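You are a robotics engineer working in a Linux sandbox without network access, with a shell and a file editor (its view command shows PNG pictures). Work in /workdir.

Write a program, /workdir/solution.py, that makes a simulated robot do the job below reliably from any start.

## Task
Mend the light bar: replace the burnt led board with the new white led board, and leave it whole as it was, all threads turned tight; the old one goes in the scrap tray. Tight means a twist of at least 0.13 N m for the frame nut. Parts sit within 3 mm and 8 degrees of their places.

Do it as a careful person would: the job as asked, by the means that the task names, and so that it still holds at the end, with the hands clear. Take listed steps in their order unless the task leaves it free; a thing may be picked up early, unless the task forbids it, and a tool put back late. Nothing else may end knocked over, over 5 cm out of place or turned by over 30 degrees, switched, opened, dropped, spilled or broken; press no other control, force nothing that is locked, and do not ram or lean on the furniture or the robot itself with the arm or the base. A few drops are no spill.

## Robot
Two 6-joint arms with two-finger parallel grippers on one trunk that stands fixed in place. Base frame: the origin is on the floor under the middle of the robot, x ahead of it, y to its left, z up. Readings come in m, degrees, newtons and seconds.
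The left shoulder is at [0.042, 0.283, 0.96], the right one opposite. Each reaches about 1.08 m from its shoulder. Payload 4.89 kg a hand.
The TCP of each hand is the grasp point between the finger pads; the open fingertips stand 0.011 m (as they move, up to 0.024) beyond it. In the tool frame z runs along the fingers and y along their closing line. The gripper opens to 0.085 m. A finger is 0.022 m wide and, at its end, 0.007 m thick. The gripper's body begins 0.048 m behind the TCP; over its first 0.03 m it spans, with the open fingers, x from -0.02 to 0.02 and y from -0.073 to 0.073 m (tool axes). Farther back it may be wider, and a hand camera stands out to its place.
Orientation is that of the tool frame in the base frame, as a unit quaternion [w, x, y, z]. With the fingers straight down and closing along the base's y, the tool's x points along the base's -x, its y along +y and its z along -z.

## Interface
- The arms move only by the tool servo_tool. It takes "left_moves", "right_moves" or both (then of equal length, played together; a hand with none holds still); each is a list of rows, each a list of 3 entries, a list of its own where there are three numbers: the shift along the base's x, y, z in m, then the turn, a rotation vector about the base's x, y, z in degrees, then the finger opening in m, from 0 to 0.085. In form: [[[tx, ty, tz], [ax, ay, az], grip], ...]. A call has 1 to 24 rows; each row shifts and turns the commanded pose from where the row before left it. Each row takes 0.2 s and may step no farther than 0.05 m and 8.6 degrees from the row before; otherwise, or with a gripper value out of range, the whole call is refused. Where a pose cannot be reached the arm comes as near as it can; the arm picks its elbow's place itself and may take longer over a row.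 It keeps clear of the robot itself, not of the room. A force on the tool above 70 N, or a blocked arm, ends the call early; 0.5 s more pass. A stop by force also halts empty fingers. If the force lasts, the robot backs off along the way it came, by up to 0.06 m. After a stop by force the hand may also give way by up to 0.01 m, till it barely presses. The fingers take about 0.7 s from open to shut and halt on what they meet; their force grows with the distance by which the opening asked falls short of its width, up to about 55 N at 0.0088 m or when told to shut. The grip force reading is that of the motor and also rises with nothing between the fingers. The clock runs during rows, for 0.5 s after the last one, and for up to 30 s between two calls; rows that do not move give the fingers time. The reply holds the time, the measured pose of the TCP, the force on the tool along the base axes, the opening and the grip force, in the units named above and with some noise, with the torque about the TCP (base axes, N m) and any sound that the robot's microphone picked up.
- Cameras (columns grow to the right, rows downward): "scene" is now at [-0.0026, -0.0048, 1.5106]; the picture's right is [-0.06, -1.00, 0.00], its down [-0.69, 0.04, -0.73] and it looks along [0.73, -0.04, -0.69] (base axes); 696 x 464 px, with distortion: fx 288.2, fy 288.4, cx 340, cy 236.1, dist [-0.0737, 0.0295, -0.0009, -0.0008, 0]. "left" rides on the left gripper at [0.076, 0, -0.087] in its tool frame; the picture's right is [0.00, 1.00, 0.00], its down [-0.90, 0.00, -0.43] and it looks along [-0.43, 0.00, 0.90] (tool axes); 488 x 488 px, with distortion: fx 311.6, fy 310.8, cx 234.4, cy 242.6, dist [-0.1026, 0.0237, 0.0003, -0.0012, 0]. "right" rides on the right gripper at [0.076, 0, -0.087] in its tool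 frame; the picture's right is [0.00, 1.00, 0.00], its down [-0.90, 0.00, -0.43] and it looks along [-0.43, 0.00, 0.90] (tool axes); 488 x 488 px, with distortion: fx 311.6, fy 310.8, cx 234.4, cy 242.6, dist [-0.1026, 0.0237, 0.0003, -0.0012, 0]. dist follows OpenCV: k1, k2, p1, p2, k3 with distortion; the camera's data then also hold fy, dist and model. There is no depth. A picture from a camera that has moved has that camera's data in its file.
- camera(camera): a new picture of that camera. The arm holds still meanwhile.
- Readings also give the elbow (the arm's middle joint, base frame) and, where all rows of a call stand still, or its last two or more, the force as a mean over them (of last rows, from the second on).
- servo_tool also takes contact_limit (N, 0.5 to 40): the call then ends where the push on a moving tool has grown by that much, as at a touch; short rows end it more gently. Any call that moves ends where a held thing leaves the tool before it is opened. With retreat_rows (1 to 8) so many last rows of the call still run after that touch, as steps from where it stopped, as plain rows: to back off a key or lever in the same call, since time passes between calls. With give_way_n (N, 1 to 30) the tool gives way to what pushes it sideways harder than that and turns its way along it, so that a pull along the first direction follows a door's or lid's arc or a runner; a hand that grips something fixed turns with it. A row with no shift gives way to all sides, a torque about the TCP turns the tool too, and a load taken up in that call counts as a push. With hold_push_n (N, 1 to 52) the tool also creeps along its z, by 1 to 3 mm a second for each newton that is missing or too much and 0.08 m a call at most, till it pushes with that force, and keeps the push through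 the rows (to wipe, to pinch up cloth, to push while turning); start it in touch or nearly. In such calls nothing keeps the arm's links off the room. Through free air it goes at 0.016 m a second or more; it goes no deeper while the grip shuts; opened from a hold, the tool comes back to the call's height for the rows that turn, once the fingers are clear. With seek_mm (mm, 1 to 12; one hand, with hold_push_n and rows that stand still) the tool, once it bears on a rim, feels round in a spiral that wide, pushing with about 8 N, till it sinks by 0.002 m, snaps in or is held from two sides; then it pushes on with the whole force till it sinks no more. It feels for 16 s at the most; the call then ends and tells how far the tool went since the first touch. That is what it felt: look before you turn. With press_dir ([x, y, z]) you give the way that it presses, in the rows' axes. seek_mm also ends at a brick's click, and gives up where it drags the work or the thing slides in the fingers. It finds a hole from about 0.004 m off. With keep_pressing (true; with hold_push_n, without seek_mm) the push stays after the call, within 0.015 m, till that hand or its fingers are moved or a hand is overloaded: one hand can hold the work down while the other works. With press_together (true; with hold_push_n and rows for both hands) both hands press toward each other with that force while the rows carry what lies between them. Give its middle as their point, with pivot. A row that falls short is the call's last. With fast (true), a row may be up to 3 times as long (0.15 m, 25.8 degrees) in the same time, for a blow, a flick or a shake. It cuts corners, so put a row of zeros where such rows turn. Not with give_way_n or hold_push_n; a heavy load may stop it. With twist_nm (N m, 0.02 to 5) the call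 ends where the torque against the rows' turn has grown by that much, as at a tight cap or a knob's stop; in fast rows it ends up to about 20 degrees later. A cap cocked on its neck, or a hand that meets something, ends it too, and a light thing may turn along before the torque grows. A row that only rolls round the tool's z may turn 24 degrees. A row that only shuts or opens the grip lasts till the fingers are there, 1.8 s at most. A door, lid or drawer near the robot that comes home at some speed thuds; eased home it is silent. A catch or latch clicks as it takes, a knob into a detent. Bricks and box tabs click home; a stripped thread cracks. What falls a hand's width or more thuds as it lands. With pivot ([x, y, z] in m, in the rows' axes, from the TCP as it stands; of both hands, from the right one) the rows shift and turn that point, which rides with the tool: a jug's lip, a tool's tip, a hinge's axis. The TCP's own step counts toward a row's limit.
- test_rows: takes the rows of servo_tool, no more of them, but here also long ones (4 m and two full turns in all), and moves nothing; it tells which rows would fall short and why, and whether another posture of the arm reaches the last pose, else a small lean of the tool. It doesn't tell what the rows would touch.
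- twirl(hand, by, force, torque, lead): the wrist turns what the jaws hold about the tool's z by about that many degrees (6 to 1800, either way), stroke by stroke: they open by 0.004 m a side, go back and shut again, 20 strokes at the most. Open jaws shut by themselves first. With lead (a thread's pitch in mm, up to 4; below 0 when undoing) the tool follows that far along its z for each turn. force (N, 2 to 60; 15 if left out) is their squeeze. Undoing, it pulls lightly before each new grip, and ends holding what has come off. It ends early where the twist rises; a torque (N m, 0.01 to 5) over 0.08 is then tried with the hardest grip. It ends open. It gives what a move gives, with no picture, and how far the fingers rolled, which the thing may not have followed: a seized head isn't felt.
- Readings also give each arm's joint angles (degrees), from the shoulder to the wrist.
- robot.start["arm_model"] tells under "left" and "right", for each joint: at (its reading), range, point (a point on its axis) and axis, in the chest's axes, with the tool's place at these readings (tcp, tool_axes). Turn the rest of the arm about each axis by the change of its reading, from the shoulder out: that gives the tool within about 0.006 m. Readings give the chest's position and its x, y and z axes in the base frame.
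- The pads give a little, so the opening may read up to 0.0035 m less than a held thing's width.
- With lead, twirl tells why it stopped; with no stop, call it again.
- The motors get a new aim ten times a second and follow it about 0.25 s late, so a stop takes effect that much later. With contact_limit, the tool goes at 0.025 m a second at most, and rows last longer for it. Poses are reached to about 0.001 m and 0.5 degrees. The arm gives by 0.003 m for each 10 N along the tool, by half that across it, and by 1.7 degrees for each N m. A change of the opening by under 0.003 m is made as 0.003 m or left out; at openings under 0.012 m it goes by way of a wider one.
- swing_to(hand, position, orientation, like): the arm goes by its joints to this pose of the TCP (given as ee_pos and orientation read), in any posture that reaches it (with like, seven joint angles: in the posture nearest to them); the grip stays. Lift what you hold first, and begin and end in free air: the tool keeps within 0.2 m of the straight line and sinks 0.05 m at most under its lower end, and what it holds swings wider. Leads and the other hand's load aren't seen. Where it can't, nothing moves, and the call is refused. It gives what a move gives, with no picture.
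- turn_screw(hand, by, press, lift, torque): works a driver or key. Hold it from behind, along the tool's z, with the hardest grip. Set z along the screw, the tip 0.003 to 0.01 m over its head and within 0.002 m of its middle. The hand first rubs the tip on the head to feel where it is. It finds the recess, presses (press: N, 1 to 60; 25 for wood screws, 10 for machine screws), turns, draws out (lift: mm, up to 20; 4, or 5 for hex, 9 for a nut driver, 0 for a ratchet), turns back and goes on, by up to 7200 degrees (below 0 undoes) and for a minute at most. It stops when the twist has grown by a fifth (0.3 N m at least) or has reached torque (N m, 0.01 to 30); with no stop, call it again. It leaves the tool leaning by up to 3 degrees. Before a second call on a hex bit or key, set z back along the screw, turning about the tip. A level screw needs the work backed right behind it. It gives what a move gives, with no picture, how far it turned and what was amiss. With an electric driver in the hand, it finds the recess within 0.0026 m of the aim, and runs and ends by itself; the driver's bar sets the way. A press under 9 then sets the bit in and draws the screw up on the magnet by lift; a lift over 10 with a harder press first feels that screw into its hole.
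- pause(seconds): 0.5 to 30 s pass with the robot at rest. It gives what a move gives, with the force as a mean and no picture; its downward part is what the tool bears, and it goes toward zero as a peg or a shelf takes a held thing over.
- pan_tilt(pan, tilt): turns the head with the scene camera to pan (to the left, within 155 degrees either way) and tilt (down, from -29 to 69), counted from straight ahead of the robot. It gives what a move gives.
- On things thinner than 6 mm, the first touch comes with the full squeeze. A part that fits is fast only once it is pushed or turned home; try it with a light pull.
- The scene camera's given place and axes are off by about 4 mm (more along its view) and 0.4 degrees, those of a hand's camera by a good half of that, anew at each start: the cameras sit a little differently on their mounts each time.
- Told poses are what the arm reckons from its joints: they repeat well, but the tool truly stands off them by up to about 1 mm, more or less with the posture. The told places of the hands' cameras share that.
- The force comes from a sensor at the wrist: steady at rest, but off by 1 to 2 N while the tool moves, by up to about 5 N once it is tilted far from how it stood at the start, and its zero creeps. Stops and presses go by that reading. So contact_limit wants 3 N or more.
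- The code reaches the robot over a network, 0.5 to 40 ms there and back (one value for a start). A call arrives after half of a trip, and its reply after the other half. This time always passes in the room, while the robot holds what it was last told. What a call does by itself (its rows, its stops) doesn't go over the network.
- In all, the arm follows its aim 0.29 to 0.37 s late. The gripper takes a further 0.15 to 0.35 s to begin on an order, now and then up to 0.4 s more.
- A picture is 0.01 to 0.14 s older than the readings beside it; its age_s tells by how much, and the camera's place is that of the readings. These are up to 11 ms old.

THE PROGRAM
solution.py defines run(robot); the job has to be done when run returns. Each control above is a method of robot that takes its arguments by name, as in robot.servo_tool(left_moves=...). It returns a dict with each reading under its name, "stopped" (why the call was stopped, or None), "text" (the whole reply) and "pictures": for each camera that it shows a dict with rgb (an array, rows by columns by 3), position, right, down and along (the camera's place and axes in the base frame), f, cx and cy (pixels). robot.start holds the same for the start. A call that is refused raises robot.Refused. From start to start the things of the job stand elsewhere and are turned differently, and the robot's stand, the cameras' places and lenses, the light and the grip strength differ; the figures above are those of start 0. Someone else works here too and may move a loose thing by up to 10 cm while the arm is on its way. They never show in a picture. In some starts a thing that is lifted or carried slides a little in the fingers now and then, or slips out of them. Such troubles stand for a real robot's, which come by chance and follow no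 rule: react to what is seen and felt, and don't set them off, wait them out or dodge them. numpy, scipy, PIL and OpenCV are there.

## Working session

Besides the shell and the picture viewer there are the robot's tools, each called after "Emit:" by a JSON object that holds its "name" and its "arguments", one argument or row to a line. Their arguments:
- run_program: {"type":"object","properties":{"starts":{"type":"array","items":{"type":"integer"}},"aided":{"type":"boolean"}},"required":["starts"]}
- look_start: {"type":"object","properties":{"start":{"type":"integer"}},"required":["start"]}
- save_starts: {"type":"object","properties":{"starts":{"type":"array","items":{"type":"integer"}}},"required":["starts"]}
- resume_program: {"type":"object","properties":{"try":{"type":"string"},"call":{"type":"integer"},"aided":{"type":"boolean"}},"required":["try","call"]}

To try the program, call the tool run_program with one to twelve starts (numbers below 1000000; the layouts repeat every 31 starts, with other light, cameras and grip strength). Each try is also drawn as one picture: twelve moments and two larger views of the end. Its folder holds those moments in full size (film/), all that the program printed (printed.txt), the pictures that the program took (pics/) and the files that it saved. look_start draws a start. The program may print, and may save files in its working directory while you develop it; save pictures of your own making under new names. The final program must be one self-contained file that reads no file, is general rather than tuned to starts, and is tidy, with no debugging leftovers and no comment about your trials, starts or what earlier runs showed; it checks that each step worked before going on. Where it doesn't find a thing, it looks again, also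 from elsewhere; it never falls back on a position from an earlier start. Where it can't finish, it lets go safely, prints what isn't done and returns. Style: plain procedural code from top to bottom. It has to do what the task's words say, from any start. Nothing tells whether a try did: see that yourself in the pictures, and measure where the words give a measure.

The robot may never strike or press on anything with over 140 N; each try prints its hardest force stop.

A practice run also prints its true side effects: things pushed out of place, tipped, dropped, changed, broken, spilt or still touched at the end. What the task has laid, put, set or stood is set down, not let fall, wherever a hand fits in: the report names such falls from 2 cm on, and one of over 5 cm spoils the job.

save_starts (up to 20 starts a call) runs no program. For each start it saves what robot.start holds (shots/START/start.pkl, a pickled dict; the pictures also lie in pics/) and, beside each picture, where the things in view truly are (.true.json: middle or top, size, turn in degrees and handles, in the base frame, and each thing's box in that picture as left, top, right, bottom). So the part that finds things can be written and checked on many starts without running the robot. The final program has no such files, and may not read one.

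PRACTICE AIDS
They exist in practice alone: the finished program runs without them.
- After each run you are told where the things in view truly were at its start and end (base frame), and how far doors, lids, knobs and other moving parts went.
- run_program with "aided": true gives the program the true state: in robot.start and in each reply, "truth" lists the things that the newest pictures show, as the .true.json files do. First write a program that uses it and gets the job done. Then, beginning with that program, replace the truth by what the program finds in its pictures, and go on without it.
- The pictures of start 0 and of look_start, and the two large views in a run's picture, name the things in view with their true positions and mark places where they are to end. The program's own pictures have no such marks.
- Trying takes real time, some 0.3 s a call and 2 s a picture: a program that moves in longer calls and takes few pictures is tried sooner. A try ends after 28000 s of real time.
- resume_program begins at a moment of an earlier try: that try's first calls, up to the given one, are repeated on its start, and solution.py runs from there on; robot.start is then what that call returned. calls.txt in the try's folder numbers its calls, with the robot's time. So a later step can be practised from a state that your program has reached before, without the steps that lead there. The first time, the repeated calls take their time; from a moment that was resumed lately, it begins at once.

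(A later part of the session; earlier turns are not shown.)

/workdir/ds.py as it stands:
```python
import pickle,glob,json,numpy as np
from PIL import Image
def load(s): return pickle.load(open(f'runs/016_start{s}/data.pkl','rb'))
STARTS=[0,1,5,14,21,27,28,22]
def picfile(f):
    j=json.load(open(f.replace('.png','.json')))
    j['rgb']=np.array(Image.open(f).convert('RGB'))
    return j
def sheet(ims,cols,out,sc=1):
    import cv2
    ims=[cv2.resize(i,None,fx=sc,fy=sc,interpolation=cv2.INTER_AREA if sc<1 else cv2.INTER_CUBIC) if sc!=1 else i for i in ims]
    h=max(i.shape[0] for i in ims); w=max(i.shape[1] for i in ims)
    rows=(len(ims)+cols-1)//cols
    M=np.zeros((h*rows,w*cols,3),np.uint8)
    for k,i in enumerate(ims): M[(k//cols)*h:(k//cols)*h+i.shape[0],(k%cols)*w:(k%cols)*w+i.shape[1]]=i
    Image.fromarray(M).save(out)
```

```bash
cd /workdir && cat src/d_arm.py src/z_dev.py exp_drop.py
```

```text
# ---------------------------------------------------------------- arms

HANDS = ('left', 'right')
DOWN = turn(y=180)
STATE = {}
ARMS = {}


def reading(hand, name):
    return np.array(STATE['reply'][f'{hand}_{name}'])


def tool(hand):
    pose = shift(*reading(hand, 'ee_pos'))
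    pose[:3, :3] = Rotation.from_quat(np.roll(reading(hand, 'orientation'), -1)).as_matrix()
    return pose


def camera_pose(picture):
    pose = shift(*picture['position'])
    pose[:3, :3] = Rotation.from_matrix(np.column_stack([picture[a] for a in ('right', 'down', 'along')])).as_matrix()
    return pose


def begin(robot):
    STATE.update(robot=robot, reply=robot.start, places={}, view=None)
    for hand, side in zip(HANDS, (1, -1)):
        base = np.add(robot.start['chest position'], robot.start['arm_model'][hand]['point'][0])
        ARMS[hand] = dict(aim=tool(hand), opening=0.085, side=side, base=base, gain=None, mount=None,
                          held=None, parked=False, rest=shift(0.5, 0.45 * side, 1.05) @ DOWN)


def elbow(hand, pose):
    """How far the elbow is bent, in degrees, with the tool at this pose; below 0 if that is out of reach."""
    wrist = pose[:3, 3] - 0.242 * pose[:3, 2] - ARMS[hand]['base']
    swing = np.arctan2(wrist[1], wrist[0]) + ARMS[hand]['side'] * np.arcsin(0.1336 / np.hypot(*wrist[:2]))
    outward, across = np.array([np.cos(swing), np.sin(swing), 0]), np.array([-np.sin(swing), np.cos(swing), 0])
    link = np.cross(across, pose[:3, 2])
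    joint = wrist + 0.1 * link / np.linalg.norm(link)
    bend = ((joint @ outward) ** 2 + joint[2] ** 2 - 0.425 ** 2 - 0.392 ** 2) / (2 * 0.425 * 0.392)
    if pose[:3, 1] @ across < -0.9:
        return -90.0
    return np.degrees(np.arccos(bend)) if bend < 1 else 100 * (1 - bend)


def easiest(options):
    """Of the options (hand, tool poses, result), best first, the first that its hand reaches with ease."""
    bends = [min(elbow(hand, pose) for pose in poses) for hand, poses, _ in options]
    hand, _, result = options[np.argmax(np.minimum(bends, 24))]
    if max(bends) < 4:
        raise RuntimeError('it is out of reach')
    return hand, result


def servo(hand, poses, openings=None, **options):
    """Takes the hand through the poses, a row each. Returns why it was stopped, or None."""
    arm = ARMS[hand]
    openings = openings or [arm['opening']] * len(poses)
    for first in range(0, len(poses), 24):
        rows = []
        for pose, opening in zip(poses[first:first + 24], openings[first:first + 24]):
            step = np.round(pose[:3, 3] - arm['aim'][:3, 3], 4)
            spin = np.round(turn_between(arm['aim'], pose), 1)
            arm['aim'][:3] = np.column_stack([turn(*spin)[:3, :3] @ arm['aim'][:3, :3], arm['aim'][:3, 3] + step])
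            arm['opening'] = float(opening)
            rows.append([step.tolist(), spin.tolist(), arm['opening']])
        STATE['reply'] = STATE['robot'].servo_tool(**{f'{hand}_moves': rows}, **options)
        stopped = STATE['reply']['stopped']
        dev_servo(hand, rows, options)  #D
        if stopped:
            arm['aim'] = tool(hand)
            return stopped
    return None


def line(start, end, step=0.04):
    """Poses from start to end, the last step short so that the arm arrives exactly."""
    spin, length = turn_between(start, end), gap(start, end)
    count = int(max(1, np.ceil(length / step), np.ceil(np.linalg.norm(spin) / 8)))
    parts = np.arange(1, count + 1) / count
    if length / count > 0.005:
        parts = np.append(parts * (1 - 0.003 / length), 1)
    poses = [turn(*spin * part) @ start for part in parts]
    for pose, part in zip(poses, parts):
        pose[:3, 3] = start[:3, 3] + (end[:3, 3] - start[:3, 3]) * part
    return poses


def move(hand, *stations, step=0.04, **options):
    poses = [ARMS[hand]['aim']]
    for station in stations:
        poses += line(poses[-1], station, step)
    return servo(hand, poses[1:], **options)


def set_opening(hand, opening):
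    servo(hand, [ARMS[hand]['aim'].copy()], [opening])
    return reading(hand, 'opening')


def raised(pose, height):
    return shift(z=height) @ pose


def at_least(pose, z):
    return raised(pose, max(z - pose[2, 3], 0))


def rise(hand, height):
    return move(hand, raised(ARMS[hand]['aim'], height), step=0.01)


def travel(hand, target, opening=None):
    """Takes the hand up, over and down to the target, with the other hand out of the way."""
    arm = ARMS[hand]
    for other in HANDS:
        if other != hand and target is not arm['rest']:
            park(other)
    arm['parked'] = False
    arm['opening'] = opening or arm['opening']
    clear = STATE.get('mat', WORK_HEIGHT) + 0.085
    stations = [at_least(arm['aim'], clear), at_least(target, clear), target]
    for _ in range(3):
        stopped = move(hand, *stations)
        if not stopped:
            return
        stations[0] = raised(arm['aim'], 0.02)
    raise RuntimeError(f'the {hand} arm was stopped: {stopped}')


def park(hand):
    if not ARMS[hand]['parked']:
        travel(hand, ARMS[hand]['rest'])
        ARMS[hand]['parked'] = True


def look(hand):
    """A view from the hand's camera."""
    arm = ARMS[hand]
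    STATE['reply'] = STATE['robot'].pause(seconds=0.5)
    shot = STATE['robot'].camera(camera=hand)
    dev_shot(hand, shot)  #D
    picture = shot['pictures'][hand]
    view = undistort(picture, camera_pose(picture) if arm['mount'] is None else tool(hand) @ arm['mount'])
    view['frame'] = view['hidden']
    view = hiding(view, gripper(reading(hand, 'opening')), tool(hand))
    STATE['view'] = classify(view, mat_gain(view) if arm['gain'] is None else arm['gain'])
    return view


def look_over(x, y, height=0.22):
    """A view down on this place from the hand that gets there most easily. A hand that holds a part stays low."""
    for hand, arm in ARMS.items():
        if arm['held']:
            pose = shift(x - arm['aim'][0, 3], y - arm['aim'][1, 3]) @ arm['aim']
            if elbow(hand, pose) > 4:
                move(hand, pose, step=0.02)
            return hiding(look(hand), PARTS[arm['held']]['shape'], tool(hand) @ inverse(arm['grip']))
    hands = sorted(HANDS, key=lambda hand: -y * ARMS[hand]['side'])
    poses = [shift(x - 0.04, y, STATE.get('mat', WORK_HEIGHT)) @ turn(y=-lean) @ shift(z=height) @ DOWN
             for lean in (0, 8, 16, 24, 32)]
    hand, pose = easiest([(hand, [pose], pose) for pose in poses for hand in hands])
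    travel(hand, pose, 0.085)
    return look(hand)


def calibrate(hand):
    """Finds where the camera truly sits on the hand, from the open fingers seen against the mat."""
    arm, bar = ARMS[hand], STATE['bar']
    for along, out in ((0.24, 0.115), (0.17, 0.14), (0.3, 0.14), (0.0, 0.16)):
        place = carry(bar, [along * arm['side'], out, 0.11])
        travel(hand, shift(*place) @ turn(y=8) @ DOWN, 0.085)
        view = look(hand)
        seen, share = fit(dict(view, hidden=view['frame']), pads(reading(hand, 'opening')), tool(hand),
                          (4, 4, 4, 0.01, 0.01, 0.01), (20, 14, 8, 5, 3, 2))
        dev('calibrate', hand, share, dev_diff(seen, tool(hand)), mat_gain(view))  #D
        if share > 0.75:
            arm.update(mount=inverse(seen) @ view['pose'], gain=mat_gain(view))
            return
    raise RuntimeError(f'the {hand} camera does not show its fingers clearly')




import pickle
DEV = dict(log=[], truth={}, n=0)
def _f(a):
    if isinstance(a, np.ndarray) and a.shape == (4, 4): return f"[{a[0,3]:.4f} {a[1,3]:.4f} {a[2,3]:.4f} h{heading(a):.1f} t{tilt(a):.1f}]"
    if isinstance(a, np.ndarray): return '[' + ' '.join(f'{x:.2f}' for x in a.ravel()) + ']'
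    if isinstance(a, (float, np.floating)): return f'{a:.2f}'
    return str(a)
def dev(*a):
    DEV['log'].append(f"#{DEV['n']} {STATE['reply'].get('time_s')} " + ' '.join(_f(x) for x in a))
def dev_diff(T, T0):
    D = inverse(T0) @ T
    return np.r_[D[:3, 3] * 1000, Rotation.from_matrix(D[:3, :3]).as_rotvec(degrees=True)]
def dev_servo(hand, rows, options):
    r = STATE['reply']; e = (tool(hand)[:3, 3] - ARMS[hand]['aim'][:3, 3]) * 1000
    snd = [l for l in r['text'].split('\n') if 'sound' in l.lower() or 'heard' in l.lower() or 'microph' in l.lower()]
    dev('      .', hand[0], len(rows), options or '', tool(hand)[:3, 3] * 1000, 'e', e if not r['stopped'] else '', 'op', r[hand + '_opening'] * 1000, 'F', reading(hand, 'wrist_force'), 'Tz', r[hand + '_wrist_torque'][2], 'el', r[hand + '_joint angles'][3], ('STOP ' + r['stopped'][:110]) if r['stopped'] else '', snd or '')
def dev_shot(hand, shot):
    DEV['truth'] = shot.get('truth') or []
    DEV.setdefault('shots', {})[DEV['n']] = dict(hand=hand, tool=tool(hand), opening=float(reading(hand, 'opening')), mount=ARMS[hand]['mount'], gain=ARMS[hand]['gain'], truth=DEV['truth'], bar=STATE.get('bar'), held=ARMS[hand]['held'], grip=ARMS[hand].get('grip'), places=dict(STATE['places']))
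def dev_truth(name, pose):
    key = {'bar': 'housing', 'left nut': 'nut', 'right nut': 'nut', 'tray': 'scrap tray', 'burnt board': 'burnt', 'white board': 'white led', 'frame': 'clamp frame'}.get(name, name)
    best = None
    for t in DEV['truth'] or []:
        if key in t['name'] and 'centre' in t:
            h = {'nut': .021, 'housing': .038, 'scrap tray': .026, 'clamp frame': .01, 'diffuser': .022}.get(key, .013)
            e = (carry(pose, [0, 0, h / 2]) - t['centre']) * 1000
            if best is None or np.linalg.norm(e) < best[0]: best = (np.linalg.norm(e), f"err {_f(e)} dyaw {(heading(pose)-t['yaw']+90)%180-90:.1f} tilt {t['tilt']}")
    return _f(pose) + ' ' + (best[1] if best else '')
class Counter:
    def __init__(s, r): s.r = r; s.start = r.start; s.Refused = r.Refused
    def __getattr__(s, k):
        f = getattr(s.r, k)
        def g(**kw):
            DEV['n'] += 1
            return f(**kw)
        return g
_run = run
def run(robot):
    import traceback
    try: _run(Counter(robot))
    except Exception: print(traceback.format_exc()[-600:])
    open('log.txt', 'w').write('\n'.join(DEV['log']) + '\n')
    pickle.dump(DEV.get('shots'), open('shots.pkl', 'wb'))

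def drop_test(name):
    rng = np.random.default_rng(int(abs(STATE['robot'].start['left_ee_pos'][0]) * 1e4))
    for k in range(3):
        hand = reach_for(name, seat(name))
        if not lift(hand, name): continue
        place = STATE['bar'] @ shift(rng.uniform(0.03, 0.12), [0.07, 0.05, 0.0][k]) if k < 2 else seat(name) @ shift(0.003, 0.004)
        bring(hand, facing(hand, place))
        a = ARMS[hand]['aim']
        move(hand, shift(*a[:3, 3]) @ turn(*rng.normal(0, 6, 2)) @ shift(*-a[:3, 3]) @ a)
        servo(hand, [ARMS[hand]['aim'].copy()] * 2, [0.026, 0.014])
        dev('NOTE dropped', k)
        release(hand)
        lay_aside(name)
        dev('NOTE recovered', k, dev_truth(name, STATE['places'][name]))
STEPS[:] = [(unscrew, 'left nut'), (drop_test, 'left nut'), (screw_on, 'left nut')]
```

```bash
cd /workdir && sed -n 1,400p src/e_task.py
```

```text
# ---------------------------------------------------------------- finding things

WORK_HEIGHT = 0.76

# width: between the pads; open, shut: the openings asked; hold: where the fingertips go on the part;
# across: the turn of the hand against the part; carry: its height over the mat on the way;
# under, whole: the bar without and with it.
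NUT_PART = dict(shape=NUT, width=0.0203, open=0.032, shut=0.014, hold=(0, 0, 0.0125), across=0, carry=0.046)
BOARD_PART = dict(width=0.018, open=0.03, shut=0.0125, hold=(0, 0, 0.0045), across=-90, carry=0.049,
                  seat=BOARD_SEAT, under=EMPTY_BAR)
PARTS = {
    'left nut': dict(NUT_PART, seat=NUT_SEATS[0]),
    'right nut': dict(NUT_PART, seat=NUT_SEATS[1]),
    'frame': dict(shape=FRAME, width=0.056, open=0.072, shut=0.051, hold=(0.012, 0, 0.0025), across=180,
                  carry=0.055, seat=FRAME_SEAT, under=BAR_WITH_DIFFUSER, whole=BAR_WITH_FRAME),
    'diffuser': dict(shape=DIFFUSER, width=0.038, open=0.056, shut=0.033, hold=(0.012, 0, 0.006), across=180,
                     carry=0.049, seat=DIFFUSER_SEAT, under=BAR_WITH_NEW, whole=BAR_WITH_DIFFUSER),
    'burnt board': dict(BOARD_PART, shape=OLD_BOARD),
    'white board': dict(BOARD_PART, shape=NEW_BOARD, whole=BAR_WITH_NEW),
    'tray': dict(shape=TRAY),
}
NUTS = ('left nut', 'right nut')

APRON = [(MAT, box((-130, 130), (-50, 120), [0]))]
LEAFLET = [(UNSURE, np.vstack([box((-215, 215), [-62], [0]), box((-215, 215), [-215], [260])]))]
WIDE = (16, 12, 8, 5, 3, 2)

# The middle of a nut's head, and how a nut may rest: upright, on its head or on its side.
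HEAD = shift(z=0.0165)
NUT_RESTS = ([np.eye(4), shift(z=0.021) @ turn(y=180)]
             + [turn(z=angle) @ shift(z=0.0102) @ turn(y=80) @ inverse(HEAD) for angle in range(0, 360, 45)])


def level(pose, angle=None):
    return shift(*pose[:3, 3]) @ turn(z=heading(pose) if angle is None else angle)


def seat(name):
    return STATE['bar'] @ PARTS[name]['seat']


def bar_in(view, region):
    """The whole bar's pose in a hand's view, or None."""
    for guess in candidates(view, WHOLE_BAR[len(JIG):], WORK_HEIGHT, region, range(74, 107, 8)):
        pose, share = fit(view, WHOLE_BAR, guess, (8, 8, 15, 0.1, 0.1, 5), WIDE)
        dev('bar', share, pose)  #D
        if share > 0.55:
            return level(pose)
    return None


def find_bar():
    """Spots the bar from the head, or failing that sweeps the table, and finds it from a hand."""
    picture = STATE['robot'].camera(camera='scene')['pictures']['scene']
    view = undistort(picture, camera_pose(picture))
    table = [(UNSURE, box((600, 1050), (-450, 600), [1000 * WORK_HEIGHT]))]
    classify(view, mat_gain(dict(view, hidden=paint(view, table, np.eye(4)) < 0)))
    spotted = candidates(view, APRON + WHOLE_BAR[len(JIG):], WORK_HEIGHT, (0.55, 1.1, -0.4, 0.5), (82, 90, 98))
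    sweep = [(x, y) for x in (0.8, 0.65, 0.95) for y in (0.1, -0.15, 0.35)]
    for x, y in [pose[:2, 3] for pose in spotted] + sweep:
        pose = bar_in(look_over(x - 0.04, y), (x - 0.2, x + 0.12, y - 0.25, y + 0.25))
        if pose is not None:
            STATE.update(bar=pose, mat=pose[2, 3])
            return
    raise RuntimeError('the light bar was not found')


def measure_bar(view, shape, height_spread=0.7):
    """Follows the bar as it shifts in its holder. Tells whether it looks like the shape."""
    guess = raised(STATE['bar'], STATE['mat'] - STATE['bar'][2, 3])
    for spread, reaches in ((1.5, (6, 4, 3, 2)), (6, WIDE)):
        pose, share = fit(view, shape, guess, (spread, spread, height_spread, 0.1, 0.1, spread / 2), reaches)
        dev('measure bar', share, agreement(view, shape, pose), dev_truth('bar', pose))  #D
        if share > 0.55:
            STATE['bar'] = level(pose)
            return True
    return False


def lowest(name, pose):
    return min(carry(pose, points)[:, 2].min() for _, points in PARTS[name]['shape'])


def fit_nut(view, guess):
    """The pose of a nut that rests in any way at about the guess, and the share of its edges seen."""
    eye, head = view['pose'][:3, 3], (guess @ HEAD)[:3, 3]
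    ground = lowest(NUTS[0], guess)
    guesses = [level(guess) if tilt(guess) < 30 else guess]
    for rest in NUT_RESTS:
        x, y, _ = eye + (head - eye) * (ground + (rest @ HEAD)[2, 3] - eye[2]) / (head[2] - eye[2])
        if tilt(inverse(guess) @ rest) > 20:
            guesses.append(shift(x, y, ground) @ rest)
    fits = []
    for each in guesses:
        slant = 15 if 30 < tilt(each) < 150 else 0.1
        fits.append(fit(view, NUT, each, (4, 4, 2, slant, slant, 0.1), WIDE))
    dev('   nut fits', np.array([share for _, share in fits]))  #D
    return max(fits, key=lambda found: found[1] + 0.04 * (tilt(found[0]) < 30) + 0.02 * (found is fits[0]))


def sight(view, name, guess, spread=None):
    """The part's pose in the view, near the guess, or None. It is level unless a tilt fits clearly better."""
    shape = PARTS[name]['shape']
    if 'board' in name and guess[2, 3] < STATE['bar'][2, 3] + 0.018:
        view = hiding(view, RIM, STATE['bar'])
    if spread:
        pose, share = fit(view, shape, guess, spread, WIDE)
    elif name in NUTS:
        pose, share = fit_nut(view, guess)
    else:
        pose, share = fit(view, shape, guess, (6, 6, 6, 8, 5, 5), WIDE)
        flat, flat_share = fit(view, shape, level(pose), (3, 3, 3, 0.1, 0.1, 2), WIDE[2:])
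        if flat_share > share - 0.06:
            pose, share = level(flat), flat_share
    match, shown = agreement(view, shape, pose), shown_share(view, shape, pose)
    dev('sight', name, share, match, shown, dev_truth(name, pose))  #D
    return pose if share > 0.5 and match > 0.5 and shown > 0.3 else None


def spot(view, name):
    """The part's pose anywhere in the view, on the mat or else on the bar, or None."""
    x, y = STATE['bar'][:2, 3]
    view = hiding(view, LEAFLET, STATE['bar'])
    for other in NUTS:
        if other != name:
            view = hiding(view, [(UNSURE, disc(0, 0, (0, 23), 13))], STATE['places'][other])
    headings = [0] if name in NUTS else range(0, 180, 8)
    for height, region in ((0, (x - 0.24, x + 0.2, y - 0.55, y + 0.55)), (0.03, (x - 0.06, x + 0.06, y - 0.14, y + 0.14))):
        for guess in candidates(view, PARTS[name]['shape'], STATE['mat'] + height, region, headings):
            pose = sight(view, name, guess)
            if pose is not None:
                return pose
    return None


def search(name):
    """Looks for the part in the last view and then along the mat, nearest its last place first."""
    dev('search', name)  #D
    last = STATE['places'].get(name, STATE['bar'] @ shift(-0.25))
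    pose = spot(STATE['view'], name)
    stations = [sorted((carry(STATE['bar'], [along, out, 0]) for along in alongs),
                       key=lambda place: np.linalg.norm(place - last[:3, 3]))
                for out, alongs in ((0.05, (-0.25, 0, 0.25)), (-0.01, (-0.38, -0.12, 0.12, 0.38)))]
    for place in stations[0] + stations[1]:
        if pose is None:
            pose = spot(look_over(*place[:2]), name)
    if pose is None:
        raise RuntimeError(f'the {name} was not found')
    STATE['places'][name] = pose
    return pose


def locate(name, guess):
    """Notes where the part is: near the guess in the last view, or wherever a search finds it."""
    seen = sight(STATE['view'], name, guess)
    STATE['places'][name] = search(name) if seen is None else seen
    return STATE['places'][name]


def free_place(name, near):
    """A bare place on the mat where the part can be laid down."""
    if name in NUTS:
        length, width = 56, 44
        offers = [(along, out) for along in np.arange(-0.129, 0.3, 0.043) for out in (0.068, 0.11)]
    else:
        length, width = 210, 84
        offers = [(0.24, 0)] + [(along, 0.095) for along in (0.24, 0.12, 0, -0.12, -0.24)] + [(-0.24, 0)]
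    room = [(MAT, box((-length / 2, length / 2), (-width / 2, width / 2), (0, 4)))]
    places = sorted((STATE['bar'] @ shift(along, out) for along, out in offers), key=lambda place: gap(place, near))
    view, covered = STATE['view'], []
    for place in places:
        if shown_share(view, room, place) < 0.85:
            view = look_over(*place[:2, 3])
        inside = (paint(view, room, place) >= 0) & ~view['hidden']
        other = ndimage.binary_opening(view['likely'][MAT] < 0.2, iterations=2)
        covered.append(length * width * ((other & inside).sum() + 1) / (inside.sum() + 1))
        dev('free', name, place, covered[-1])  #D
        if covered[-1] < 80:
            break
    if min(covered) > 0.08 * length * width:
        raise RuntimeError(f'there is no room to lay the {name} down')
    return places[np.argmin(covered)]


# ---------------------------------------------------------------- handling parts

def pinch(width, lean):
    """The tool's pose that has its fingertips just round the origin, leaning about its closing line."""
    return turn(y=-lean) @ DOWN @ shift(z=0.004 - tip_length(width))


def grasp(name, lean):
    """The tool's pose in the part's frame."""
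    part = PARTS[name]
    return (shift(*part['hold']) @ shift(z=0.004 + 0.008 * abs(np.sin(np.radians(lean))))
            @ turn(z=part['across']) @ pinch(part['width'], lean))


def facing(hand, pose, more=0):
    """The upright pose at this place whose x points away from the hand's shoulder, turned by some more."""
    away = pose[:3, 3] - ARMS[hand]['base']
    return level(pose, np.degrees(np.arctan2(away[1], away[0])) + more)


def choose_grasp(name, pose, goal):
    """The hand and grasp that serve at the part's pose and at its goal, and that pose, turned to suit."""
    options = []
    for hand in HANDS:
        if name in NUTS:
            ends = [facing(hand, place, more) for place in (pose, goal) for more in (-45, 45)]
            choices = [(lean, facing(hand, pose), ends) for lean in (0, 4, 7, 10, 13, 16)]
        else:
            choices = [(lean, pose @ turn(z=flip), [pose @ turn(z=flip), goal])
                       for lean in range(-25, 26, 5) for flip in (0, 180)]
        for lean, turned, places in choices:
            grip = grasp(name, lean)
            poses = [raised(place @ grip, height) for place in places for height in (0, 0.045)]
            slant = max(180 - tilt(each) for each in poses)
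            cost = slant + np.linalg.norm(turn_between(poses[0], poses[-1])) / 20 + 3 * ARMS[hand]['parked']
            options.append((cost, (hand, poses, (grip, turned))))
    hand, (grip, turned) = easiest([option for _, option in sorted(options, key=lambda option: option[0])])
    dev('grasp', name, hand, 180 - tilt(grip), elbow(hand, turned @ grip), elbow(hand, goal @ grip))  #D
    return hand, grip, turned


def holding(hand):
    name = ARMS[hand]['held']
    return name is not None and abs(reading(hand, 'opening') - PARTS[name]['width']) < 0.003


def in_hand(hand):
    """The pose of the part that the hand holds."""
    return tool(hand) @ inverse(ARMS[hand]['grip'])


def over(name, pose):
    """The pose at carrying height above this one."""
    return raised(pose, STATE['mat'] + PARTS[name]['carry'] - lowest(name, pose))


def felt(hand, name):
    """The upright part of the force or torque on the resting hand, as a mean of some readings."""
    values = []
    for _ in range(3):
        STATE['reply'] = STATE['robot'].pause(seconds=0.5)
        values.append(reading(hand, name)[2])
    return np.mean(values)


def approach(hand, name, pose, grip):
    """Looks at the part from close above and brings the open fingers round it. Tells whether they are there."""
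    travel(hand, raised(pose @ grip, 0.045), PARTS[name]['open'])
    look(hand)
    seen = locate(name, pose)
    if gap(seen, pose) > 0.008 or np.linalg.norm(turn_between(seen, pose)) > 8 or gap(tool(hand), seen @ grip) > 0.06:
        return False
    ARMS[hand]['grip'] = grip
    move(hand, raised(seen @ grip, 0.03))
    if not move(hand, seen @ grip, step=0.004, contact_limit=5):
        return True
    nearly = gap(tool(hand), seen @ grip) < 0.003
    rise(hand, 0.0015 if nearly else 0.03)
    ARMS[hand]['grip'] = inverse(seen) @ ARMS[hand]['aim']
    return nearly


def reach_for(name, goal, survey=None):
    """Brings an open hand round the part, and returns the hand.

    With survey, the same hand first measures the bar, which has that shape, from above the goal.
    """
    places, surveyed = STATE['places'], None
    if name not in places:
        search(name)
    for _ in range(8):
        if name in NUTS and tilt(places[name]) > 30:
            stand_up(name)
        hand, grip, pose = choose_grasp(name, places[name], goal)
        if survey and surveyed != hand:
            travel(hand, raised(goal @ grip, 0.035), PARTS[name]['open'])
            if not measure_bar(look(hand), survey):
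                raise RuntimeError(f'the bar is not ready for the {name}')
            surveyed = hand
        if approach(hand, name, pose, grip):
            return hand
    raise RuntimeError(f'the fingers could not be brought round the {name}')


def check_grip(hand):
    """Sees how the part sits in the fingers. Returns how far its corners have slid, or None if it isn't seen."""
    arm = ARMS[hand]
    name, believed = arm['held'], in_hand(hand)
    closing = np.abs(arm['grip'][:3, 1])
    spread = np.concatenate([3.5 - 3.2 * closing, 0.3 + 5 * closing])
    seen = sight(look(hand), name, believed, tuple(spread))
    if seen is None or not holding(hand):
        return None
    dev('   slid', dev_diff(seen, believed))  #D
    arm['grip'] = inverse(seen) @ tool(hand)
    STATE['view'] = hiding(STATE['view'], PARTS[name]['shape'], seen)
    corners = PARTS[name]['shape'][0][1]
    return np.linalg.norm(carry(seen, corners) - carry(believed, corners), axis=1).max()


def lift(hand, name):
    """Shuts the fingers on the part and raises it to carrying height. Tells whether it is held there."""
    arm = ARMS[hand]
    arm['held'] = name
    set_opening(hand, PARTS[name]['shut'])
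    for _ in range(3):
        if not holding(hand):
            break
        height = over(name, in_hand(hand))[2, 3] - in_hand(hand)[2, 3]
        if move(hand, raised(arm['aim'], max(height, 0.003)), step=0.004, contact_limit=8):
            break
        slid = check_grip(hand)
        if slid is None:
            break
        if slid < 0.003:
            return True
    if holding(hand):
        lower(hand, STATE['places'][name])
    release(hand)
    return False


def release(hand):
    """Opens the fingers, draws the hand up and sees where the part is."""
    arm = ARMS[hand]
    name, pose = arm['held'], in_hand(hand)
    if not holding(hand):
        dev('LOST', name)  #D
        pose = raised(pose, STATE['mat'] - lowest(name, pose))
    STATE['places'][name] = pose
    set_opening(hand, PARTS[name]['open'])
    arm['held'] = None
    rise(hand, 0.045)
    look(hand)
    return locate(name, pose)


def bring(hand, place):
    """Carries the held part until it hangs over the place. Tells whether it is seen to be there."""
    arm = ARMS[hand]
    pose = over(arm['held'], place)
    for _ in range(4):
        start = arm['aim'].copy()
        stopped = move(hand, pose @ arm['grip'], step=0.02, contact_limit=6)
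        if not holding(hand):
            return False
        if stopped:
            dev('NOTE carry stopped')  #D
            pose = raised(pose, 0.008)
            move(hand, raised(line(arm['aim'], start, 0.008)[0], 0.008))
        slid = check_grip(hand)
        if slid is None:
            return False
        if slid < 0.003 and not stopped:
            return True
    return False


def lower(hand, pose, slow=0.012):
    """Lowers the held part, the last stretch slowly, until it bears. Returns how far it then is above the pose."""
    target = pose @ ARMS[hand]['grip']
    move(hand, raised(target, ARMS[hand]['aim'][2, 3] - target[2, 3]))
    stopped = move(hand, raised(target, min(slow, ARMS[hand]['aim'][2, 3] - target[2, 3])), step=0.005, contact_limit=3.5)
    for _ in range(1 if stopped else 2):
        if holding(hand):
            move(hand, raised(target, -0.003), step=0.002, contact_limit=3.5)
        height = tool(hand)[2, 3] - target[2, 3]
        if height < 0.003:
            break
    dev('lowered', height * 1000, dev_diff(tool(hand), target))  #D
    return height


def lay_down(hand, place):
    """Sets the held part down at the place, or at another if that is taken. Tells whether it lies there."""
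    name = ARMS[hand]['held']
    for _ in range(3):
        bring(hand, place)
        if not holding(hand) or lower(hand, place) < 0.008 or not holding(hand):
            break
        move(hand, over(name, place) @ ARMS[hand]['grip'], step=0.01)
        place = shift(*free_place(name, place)[:2, 3] - place[:2, 3]) @ place
    seen = release(hand)
    return gap(seen, place) < 0.01 and abs(tilt(seen) - tilt(place)) < 25


def stand_up(name):
    """Sets a fallen nut on its foot again, by quarter turns of the left hand over a clear part of the mat."""
    dev('NOTE stand up', name)  #D
    places, width = STATE['places'], NUT_PART['width']
    ground = free_place('frame', STATE['bar'] @ shift(0.24, 0.1))
    for attempt in range(12):
        nut = places[name]
        if tilt(nut) < 30:
            return
        head, axis, on_head = (nut @ HEAD)[:3, 3], nut[:3, 2], tilt(nut) > 150
```

```bash
cd /workdir && sed -n 400,650p src/e_task.py; cat rv.py pv.py ev.py
```

```text
        head, axis, on_head = (nut @ HEAD)[:3, 3], nut[:3, 2], tilt(nut) > 150
        foot_side = 60 if on_head else np.degrees(np.arctan2(-axis[1], -axis[0]))
        if gap(nut, ground) < 0.04 and abs(foot_side - 60) < 25:
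            hand, lean = 'left', 30 - (0 if on_head else 90 - tilt(nut))
            start = shift(*head[:2], STATE['mat'] + 0.011) @ turn(z=foot_side) @ pinch(width, lean)
            end = level(ground, 130) @ pinch(width, -60)
        else:
            middle = shift(*head[:2], lowest(name, nut) + (0.008 if on_head else 0.0102))
            sides = [foot_side + 90 * (attempt // 2 % 2) + flip for flip in (0, 180)]
            pairs = [(middle @ turn(z=side) @ pinch(width, lean), level(ground, 60 + side - foot_side) @ pinch(width, lean))
                     for lean in (0, 10, -10, 20, -20) for side in sides]
            hand, (start, end) = easiest([(each, pair, pair) for pair in pairs for each in HANDS])
        grip = inverse(nut) @ start
        goal = end @ inverse(grip)
        if approach(hand, name, nut, grip) and lift(hand, name):
            lay_down(hand, raised(goal, STATE['mat'] - lowest(name, goal)))
    raise RuntimeError(f'the {name} could not be stood up')


# ---------------------------------------------------------------- the steps of the job

def lay_aside(name):
    """Takes the part off the bar, or from wherever it has got to, and lays it on the mat."""
    STATE['places'].setdefault(name, seat(name))
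    for _ in range(6):
        place = free_place(name, seat(name) if name in NUTS else STATE['bar'] @ shift(0.3, 0.1))
        hand = reach_for(name, place)
        if lift(hand, name) and lay_down(hand, facing(hand, place) if name in NUTS else place):
            return
    raise RuntimeError(f'the {name} could not be laid aside')


def tray_floor():
    tray = STATE['places']['tray']
    return shift(*tray[:2, 3], STATE['mat'] + 0.004) @ turn(z=heading(tray) % 180)


def scrap(name):
    """Takes the part out of the bar and lays it in the tray."""
    places = STATE['places']
    places.setdefault(name, seat(name))
    search('tray')
    for _ in range(6):
        hand = reach_for(name, tray_floor())
        if not lift(hand, name):
            continue
        for _ in range(4):
            expected = places['tray']
            if bring(hand, tray_floor()) and gap(locate('tray', expected), expected) < 0.008:
                if lower(hand, tray_floor()) < 0.006:
                    break
            if not holding(hand):
                break
        else:
            lay_down(hand, free_place(name, tray_floor()))
            continue
        part = release(hand)
        locate('tray', places['tray'])
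        if gap(part, tray_floor()) < 0.02 and tilt(part) < 8:
            return
    raise RuntimeError(f'the {name} could not be put in the tray')


def seated(name):
    """Whether the part lies on its seat in the bar."""
    off = inverse(seat(name)) @ STATE['places'][name]
    ends = carry(off, [(-0.07, 0, 0), (0.07, 0, 0)])
    dev('   seated?', name, ends[:, 1:].ravel() * 1000, off[0, 3] * 1000, tilt(off))  #D
    return np.abs(ends[:, 1:]).max() < 0.0035 and abs(off[0, 3]) < 0.003


def put_on(name):
    """Takes the part up and seats it on the pins or studs of the bar."""
    part = PARTS[name]
    for _ in range(6):
        hand = reach_for(name, seat(name), part['under'])
        if not lift(hand, name):
            continue
        home = False
        for x, y in ((0, 0), (0, 0), (0, 1), (0, -1), (1, 0), (-1, 0)):
            goal = seat(name) @ shift(x / 1000, y / 1000)
            home = bring(hand, goal) and lower(hand, goal, 0.02) < 0.004
            if home or not holding(hand):
                break
            move(hand, over(name, goal) @ ARMS[hand]['grip'], step=0.005)
        if holding(hand) and not home:
            lay_down(hand, free_place(name, STATE['places'][name]))
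            continue
        release(hand)
        if measure_bar(STATE['view'], part['whole']) and seated(name):
            return
        if gap(STATE['places'][name], seat(name)) < 0.06:
            lay_aside(name)
    raise RuntimeError(f'the {name} could not be seated')


def swing(hand, nut, start, end):
    """Poses that take the hand round the nut's axis, from one angle to another."""
    angles = np.linspace(start, end, int(abs(end - start) / 8.3) + 2)
    return [facing(hand, nut, angle) @ ARMS[hand]['grip'] for angle in angles]


def stroke(hand, nut, start, end, shut, **options):
    """Opens, swings round the nut's axis to the start angle, grips and turns to the end angle."""
    arm = ARMS[hand]
    now = heading(inverse(facing(hand, nut)) @ arm['aim'] @ inverse(arm['grip']))
    back, forth = [arm['aim'].copy()] + swing(hand, nut, now, start)[1:], swing(hand, nut, start, end)
    return servo(hand, back + forth, [0.029] * len(back) + [shut] * len(forth), **options)


def comes_off(hand):
    """Tries the nut with a light pull."""
    idle = felt(hand, 'wrist_force')
    rise(hand, 0.004)
    pull = idle - felt(hand, 'wrist_force')
    dev('pull', pull)  #D
    if pull > 1.8:
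        rise(hand, -0.004)
    return pull <= 1.8


def unscrew(name):
    """Runs the nut off its stud and stands it on the mat."""
    place = free_place(name, seat(name))
    hand = reach_for(name, place)
    nut = STATE['places'][name]
    for count in range(1, 50):
        stroke(hand, raised(nut, min(0.0002 * count, 0.004)), -45, 45, 0.0 if count < 3 else 0.015)
        if count >= 25 and count % 5 == 0 and comes_off(hand):
            break
    else:
        raise RuntimeError(f'the {name} does not come off')
    STATE['places'][name] = raised(nut, 0.004)
    if not (lift(hand, name) and lay_down(hand, facing(hand, place))):
        lay_aside(name)


def start_nut(name):
    """Sets the nut on its stud and gives it a first quarter turn. Returns the hand, which still holds it."""
    for _ in range(6):
        hand = reach_for(name, seat(name))
        if not lift(hand, name):
            continue
        if bring(hand, facing(hand, seat(name))) and measure_bar(STATE['view'], BAR_WITH_FRAME):
            nut = raised(seat(name), 0.004)
            if lower(hand, facing(hand, nut, 45), 0.004) < 0.004 and holding(hand):
                servo(hand, swing(hand, shift(*nut[:2, 3], in_hand(hand)[2, 3] - 0.0005), 45, -45)[1:])
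                return hand
        if holding(hand):
            lay_down(hand, facing(hand, free_place(name, seat(name))))
        else:
            release(hand)
    raise RuntimeError(f'the {name} could not be set on its stud')


def tighten(hand, nut):
    """Turns the nut in small steps with the hardest grip. Returns the greatest twist that it took."""
    greatest = 0
    for _ in range(3):
        set_opening(hand, 0.029)
        idle = felt(hand, 'wrist_torque')
        stroke(hand, nut, 45, 45, 0.0)
        twists = [0]
        for angle in range(41, -46, -4):
            servo(hand, [facing(hand, nut, angle) @ ARMS[hand]['grip']])
            twists.append(reading(hand, 'wrist_torque')[2] - idle)
            greatest = max(greatest, np.mean(twists[-2:]))
            if greatest > 0.22:
                break
        dev('twists', idle, np.array(twists))  #D
        if greatest > 0.18:
            break
    return greatest


def screw_on(name):
    """Starts the nut on its stud, runs it down and tightens it."""
    for _ in range(4):
        hand = start_nut(name)
        nut, twist = shift(*seat(name)[:2, 3], in_hand(hand)[2, 3]), 0
        for count in range(1, 32):
            stopped = stroke(hand, raised(nut, -min(0.0002 * count, 0.004)), 45, -45, 0.015, twist_nm=0.08)
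            if not holding(hand) or (stopped and count < 16):
                break
            if stopped:
                twist = tighten(hand, raised(nut, -0.004))
                break
        dev('strokes', count, twist)  #D
        off = inverse(seat(name)) @ release(hand)
        dev('   nut off seat', off[:3, 3] * 1000)  #D
        if twist > 0.17 and np.linalg.norm(off[:3, 3]) < 0.003:
            return
        if np.linalg.norm(off[:3, 3]) < 0.008:
            unscrew(name)
    raise RuntimeError(f'the {name} could not be tightened')


def prepare():
    """Finds the bar and fits the hands' cameras."""
    for hand in HANDS:
        park(hand)
    find_bar()
    for hand in reversed(HANDS):
        calibrate(hand)
    if not measure_bar(look_over(*STATE['bar'][:2, 3], 0.12), WHOLE_BAR, 5):
        raise RuntimeError('the light bar could not be measured')
    STATE['mat'] = STATE['bar'][2, 3]
    STATE['places'].update({name: seat(name) for name in NUTS})


def let_go():
    """Sets down whatever is still held and takes both hands clear."""
    for hand, arm in ARMS.items():
        if holding(hand):
            move(hand, raised(arm['aim'], STATE['mat'] - 0.003 - lowest(arm['held'], in_hand(hand))),
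                 step=0.003, contact_limit=3.5)
        set_opening(hand, min(reading(hand, 'opening') + 0.012, 0.085))
        arm['held'] = None
    for hand in sorted(HANDS, key=lambda hand: tool(hand)[2, 3]):
        park(hand)


STEPS = [(unscrew, 'left nut'), (unscrew, 'right nut'), (lay_aside, 'frame'), (lay_aside, 'diffuser'),
         (scrap, 'burnt board'), (put_on, 'white board'), (put_on, 'diffuser'), (put_on, 'frame'),
         (screw_on, 'left nut'), (screw_on, 'right nut')]


def run(robot):
    begin(robot)
    steps = list(STEPS)
    try:
        prepare()
        while steps:
            step, name = steps[0]
            dev('=====', step.__name__, name)  #D
            step(name)
            steps.pop(0)
        print('The light bar is mended.')
    except (RuntimeError, robot.Refused) as problem:
        print(f'Stopped because {problem}.')
        print('Not done:', ', '.join(f"{step.__name__.replace('_', ' ')} {name}" for step, name in steps))
    let_go()


"""Replays views of a try offline: from rv import *; S=Try('runs/017_start1'); v=S.view(n)"""
import glob,os,re,pickle,json
from ds import sheet,picfile
for f in sorted(glob.glob('/workdir/src/[a-y]_*.py')): exec(open(f).read())
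_src=open('/workdir/src/z_dev.py').read(); exec(_src[:_src.index('class Counter')])
np.set_printoptions(precision=2,suppress=True,linewidth=170)
def dev(*a): print(' '.join(_f(x) for x in a))
class Try:
    def __init__(s,d):
        s.d=d; s.shots=pickle.load(open(d+'/shots.pkl','rb'))
        fs=[f for f in sorted(glob.glob(d+'/pics/*.png'),key=lambda f:int(os.path.basename(f).split('_')[0])) if not os.path.basename(f).startswith('000') and 'scene' not in f]
        s.files=dict(zip(sorted(s.shots),fs))
    def view(s,n):
        x=s.shots[n]; p=picfile(s.files[n])
        v=undistort(p,camera_pose(p) if x['mount'] is None else x['tool']@x['mount']); v['frame']=v['hidden']
        v=hiding(v,gripper(x['opening']),x['tool']); classify(v,mat_gain(v) if x['gain'] is None else x['gain'])
        STATE.update(bar=x['bar'],view=v,places=dict(x['places']),reply={}); DEV['truth']=x['truth']
        if x['bar'] is not None: STATE['mat']=x['bar'][2,3]
        return v
def overlay(v,shape,T,reach=3,sc=2,crop=True):
    im=(255*(v['rgb']/255)**.7).astype(np.uint8); im=cv2.resize(im,None,fx=sc,fy=sc,interpolation=cv2.INTER_CUBIC)
    P,n,m=edge_points(v,shape,T); uv=pixels(v,carry(T,P))
    if len(P)==0: return im
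    o,c=find_edges(v,uv,n,m,reach)
    for p,nn,oo,cc in zip(uv,n,o,c):
        q=tuple(np.round((p+.5)*sc-.5).astype(int)); col=(0,255,0) if cc>.3 and abs(oo)<1.3 else (255,0,255) if cc>.3 else (0,0,255)
        cv2.circle(im,q,1,col,-1)
    if crop:
        a=np.maximum((uv.min(0)-15)*sc,0).astype(int); b=((uv.max(0)+15)*sc).astype(int); im=im[a[1]:b[1],a[0]:b[0]]
    return im
PAL=np.array([(90,140,255),(0,0,0),(255,255,255),(255,0,0),(255,255,0),(255,128,0),(170,140,90)],np.float32)
def classes(v):
    L=v['likely'][:7]; return (np.einsum('kij,kc->ijc',L,PAL)+(1-L.sum(0))[...,None]*[0,200,0]).clip(0,255).astype(np.uint8)
fmt=_f
"""pv.py TRY n n n ... : sheet of the logged views -> o.png"""
import sys
from rv import *
S=Try('runs/'+sys.argv[1]); ims=[]
for n in map(int,sys.argv[2:]):
    p=picfile(S.files[n]); im=(255*(p['rgb']/255)**.75).astype(np.uint8).copy()
    cv2.putText(im,str(n),(5,20),0,.7,(255,255,0),2); ims.append(im)
sheet(ims,min(3,len(ims)),'o.png',1)
"""ev.py RUN [maxline]: the unusual events in each try of a run"""
import sys,glob,re
for d in sorted(glob.glob(f'runs/{sys.argv[1]}_start*'),key=lambda d:int(d.split('start')[1])):
    try: L=open(d+'/log.txt').read().split('\n')
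    except OSError: print('--',d,'no log'); continue
    print('--',d); step=''; out=[]; n={}
    for l in L:
        w=l.split()
        if len(w)<3: continue
        if w[2]=='=====':
            step=' '.join(w[3:]); n={}
            if len(sys.argv)>2 and sys.argv[2] in step: break
            continue
        k=w[2]; n[k]=n.get(k,0)+1; show=False
        nums=[float(x) for x in re.findall(r'-?\d+\.\d+',' '.join(w[2:]))]
        if k=='LOST' and 'screw_on' not in step: show=True
        if k=='search' and not (n[k]==1 and w[3] in('tray','white')): show=True
        if k=='slid' and (max(map(abs,nums[:3]))>1.6 or max(map(abs,nums[3:]))>3): show=True
        if k=='lowered' and abs(nums[0])>2.5: show=True
        if k=='pull' and abs(nums[0])>0.35: show=True
        if k=='calibrate' and nums[0]<0.85: show=True
        if k=='sight' and 'err' in l:
            e=[float(x) for x in re.search(r'err \[(.*?)\]',l).group(1).split()]
            if nums[0]>.5 and nums[1]>.5 and nums[2]>.3 and (nums[0]<0.62 or max(map(abs,e))>2.5): show=True
        if k=='measure' and (nums[0]<0.65 or 'err' in l and max(abs(float(x)) for x in re.search(r'err \[(.*?)\]',l).group(1).split()[:2])>1.5): show=True
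        if k=='.' and ('STOP' in l and 'as much as' not in l and 'torque grew' not in l): show=True; l=w[0]+' '+w[1]+' '+l[l.index('STOP'):]
        elif k=='.' and re.search(r"\['",l): show=True; l=w[0]+' '+w[1]+' '+l[l.index("['"):]
        elif k=='.' and ' e [' in l and max(abs(float(x)) for x in re.search(r' e \[(.*?)\]',l).group(1).split())>3: show=True
        if k=='NOTE': show=True
        if show: out.append(f'  [{step}] '+' '.join(l.split())[:150])
    for o in out[:int(sys.argv[3]) if len(sys.argv)>3 else 8]: print(o)
    if len(out)>8: print('   ...',len(out))
```

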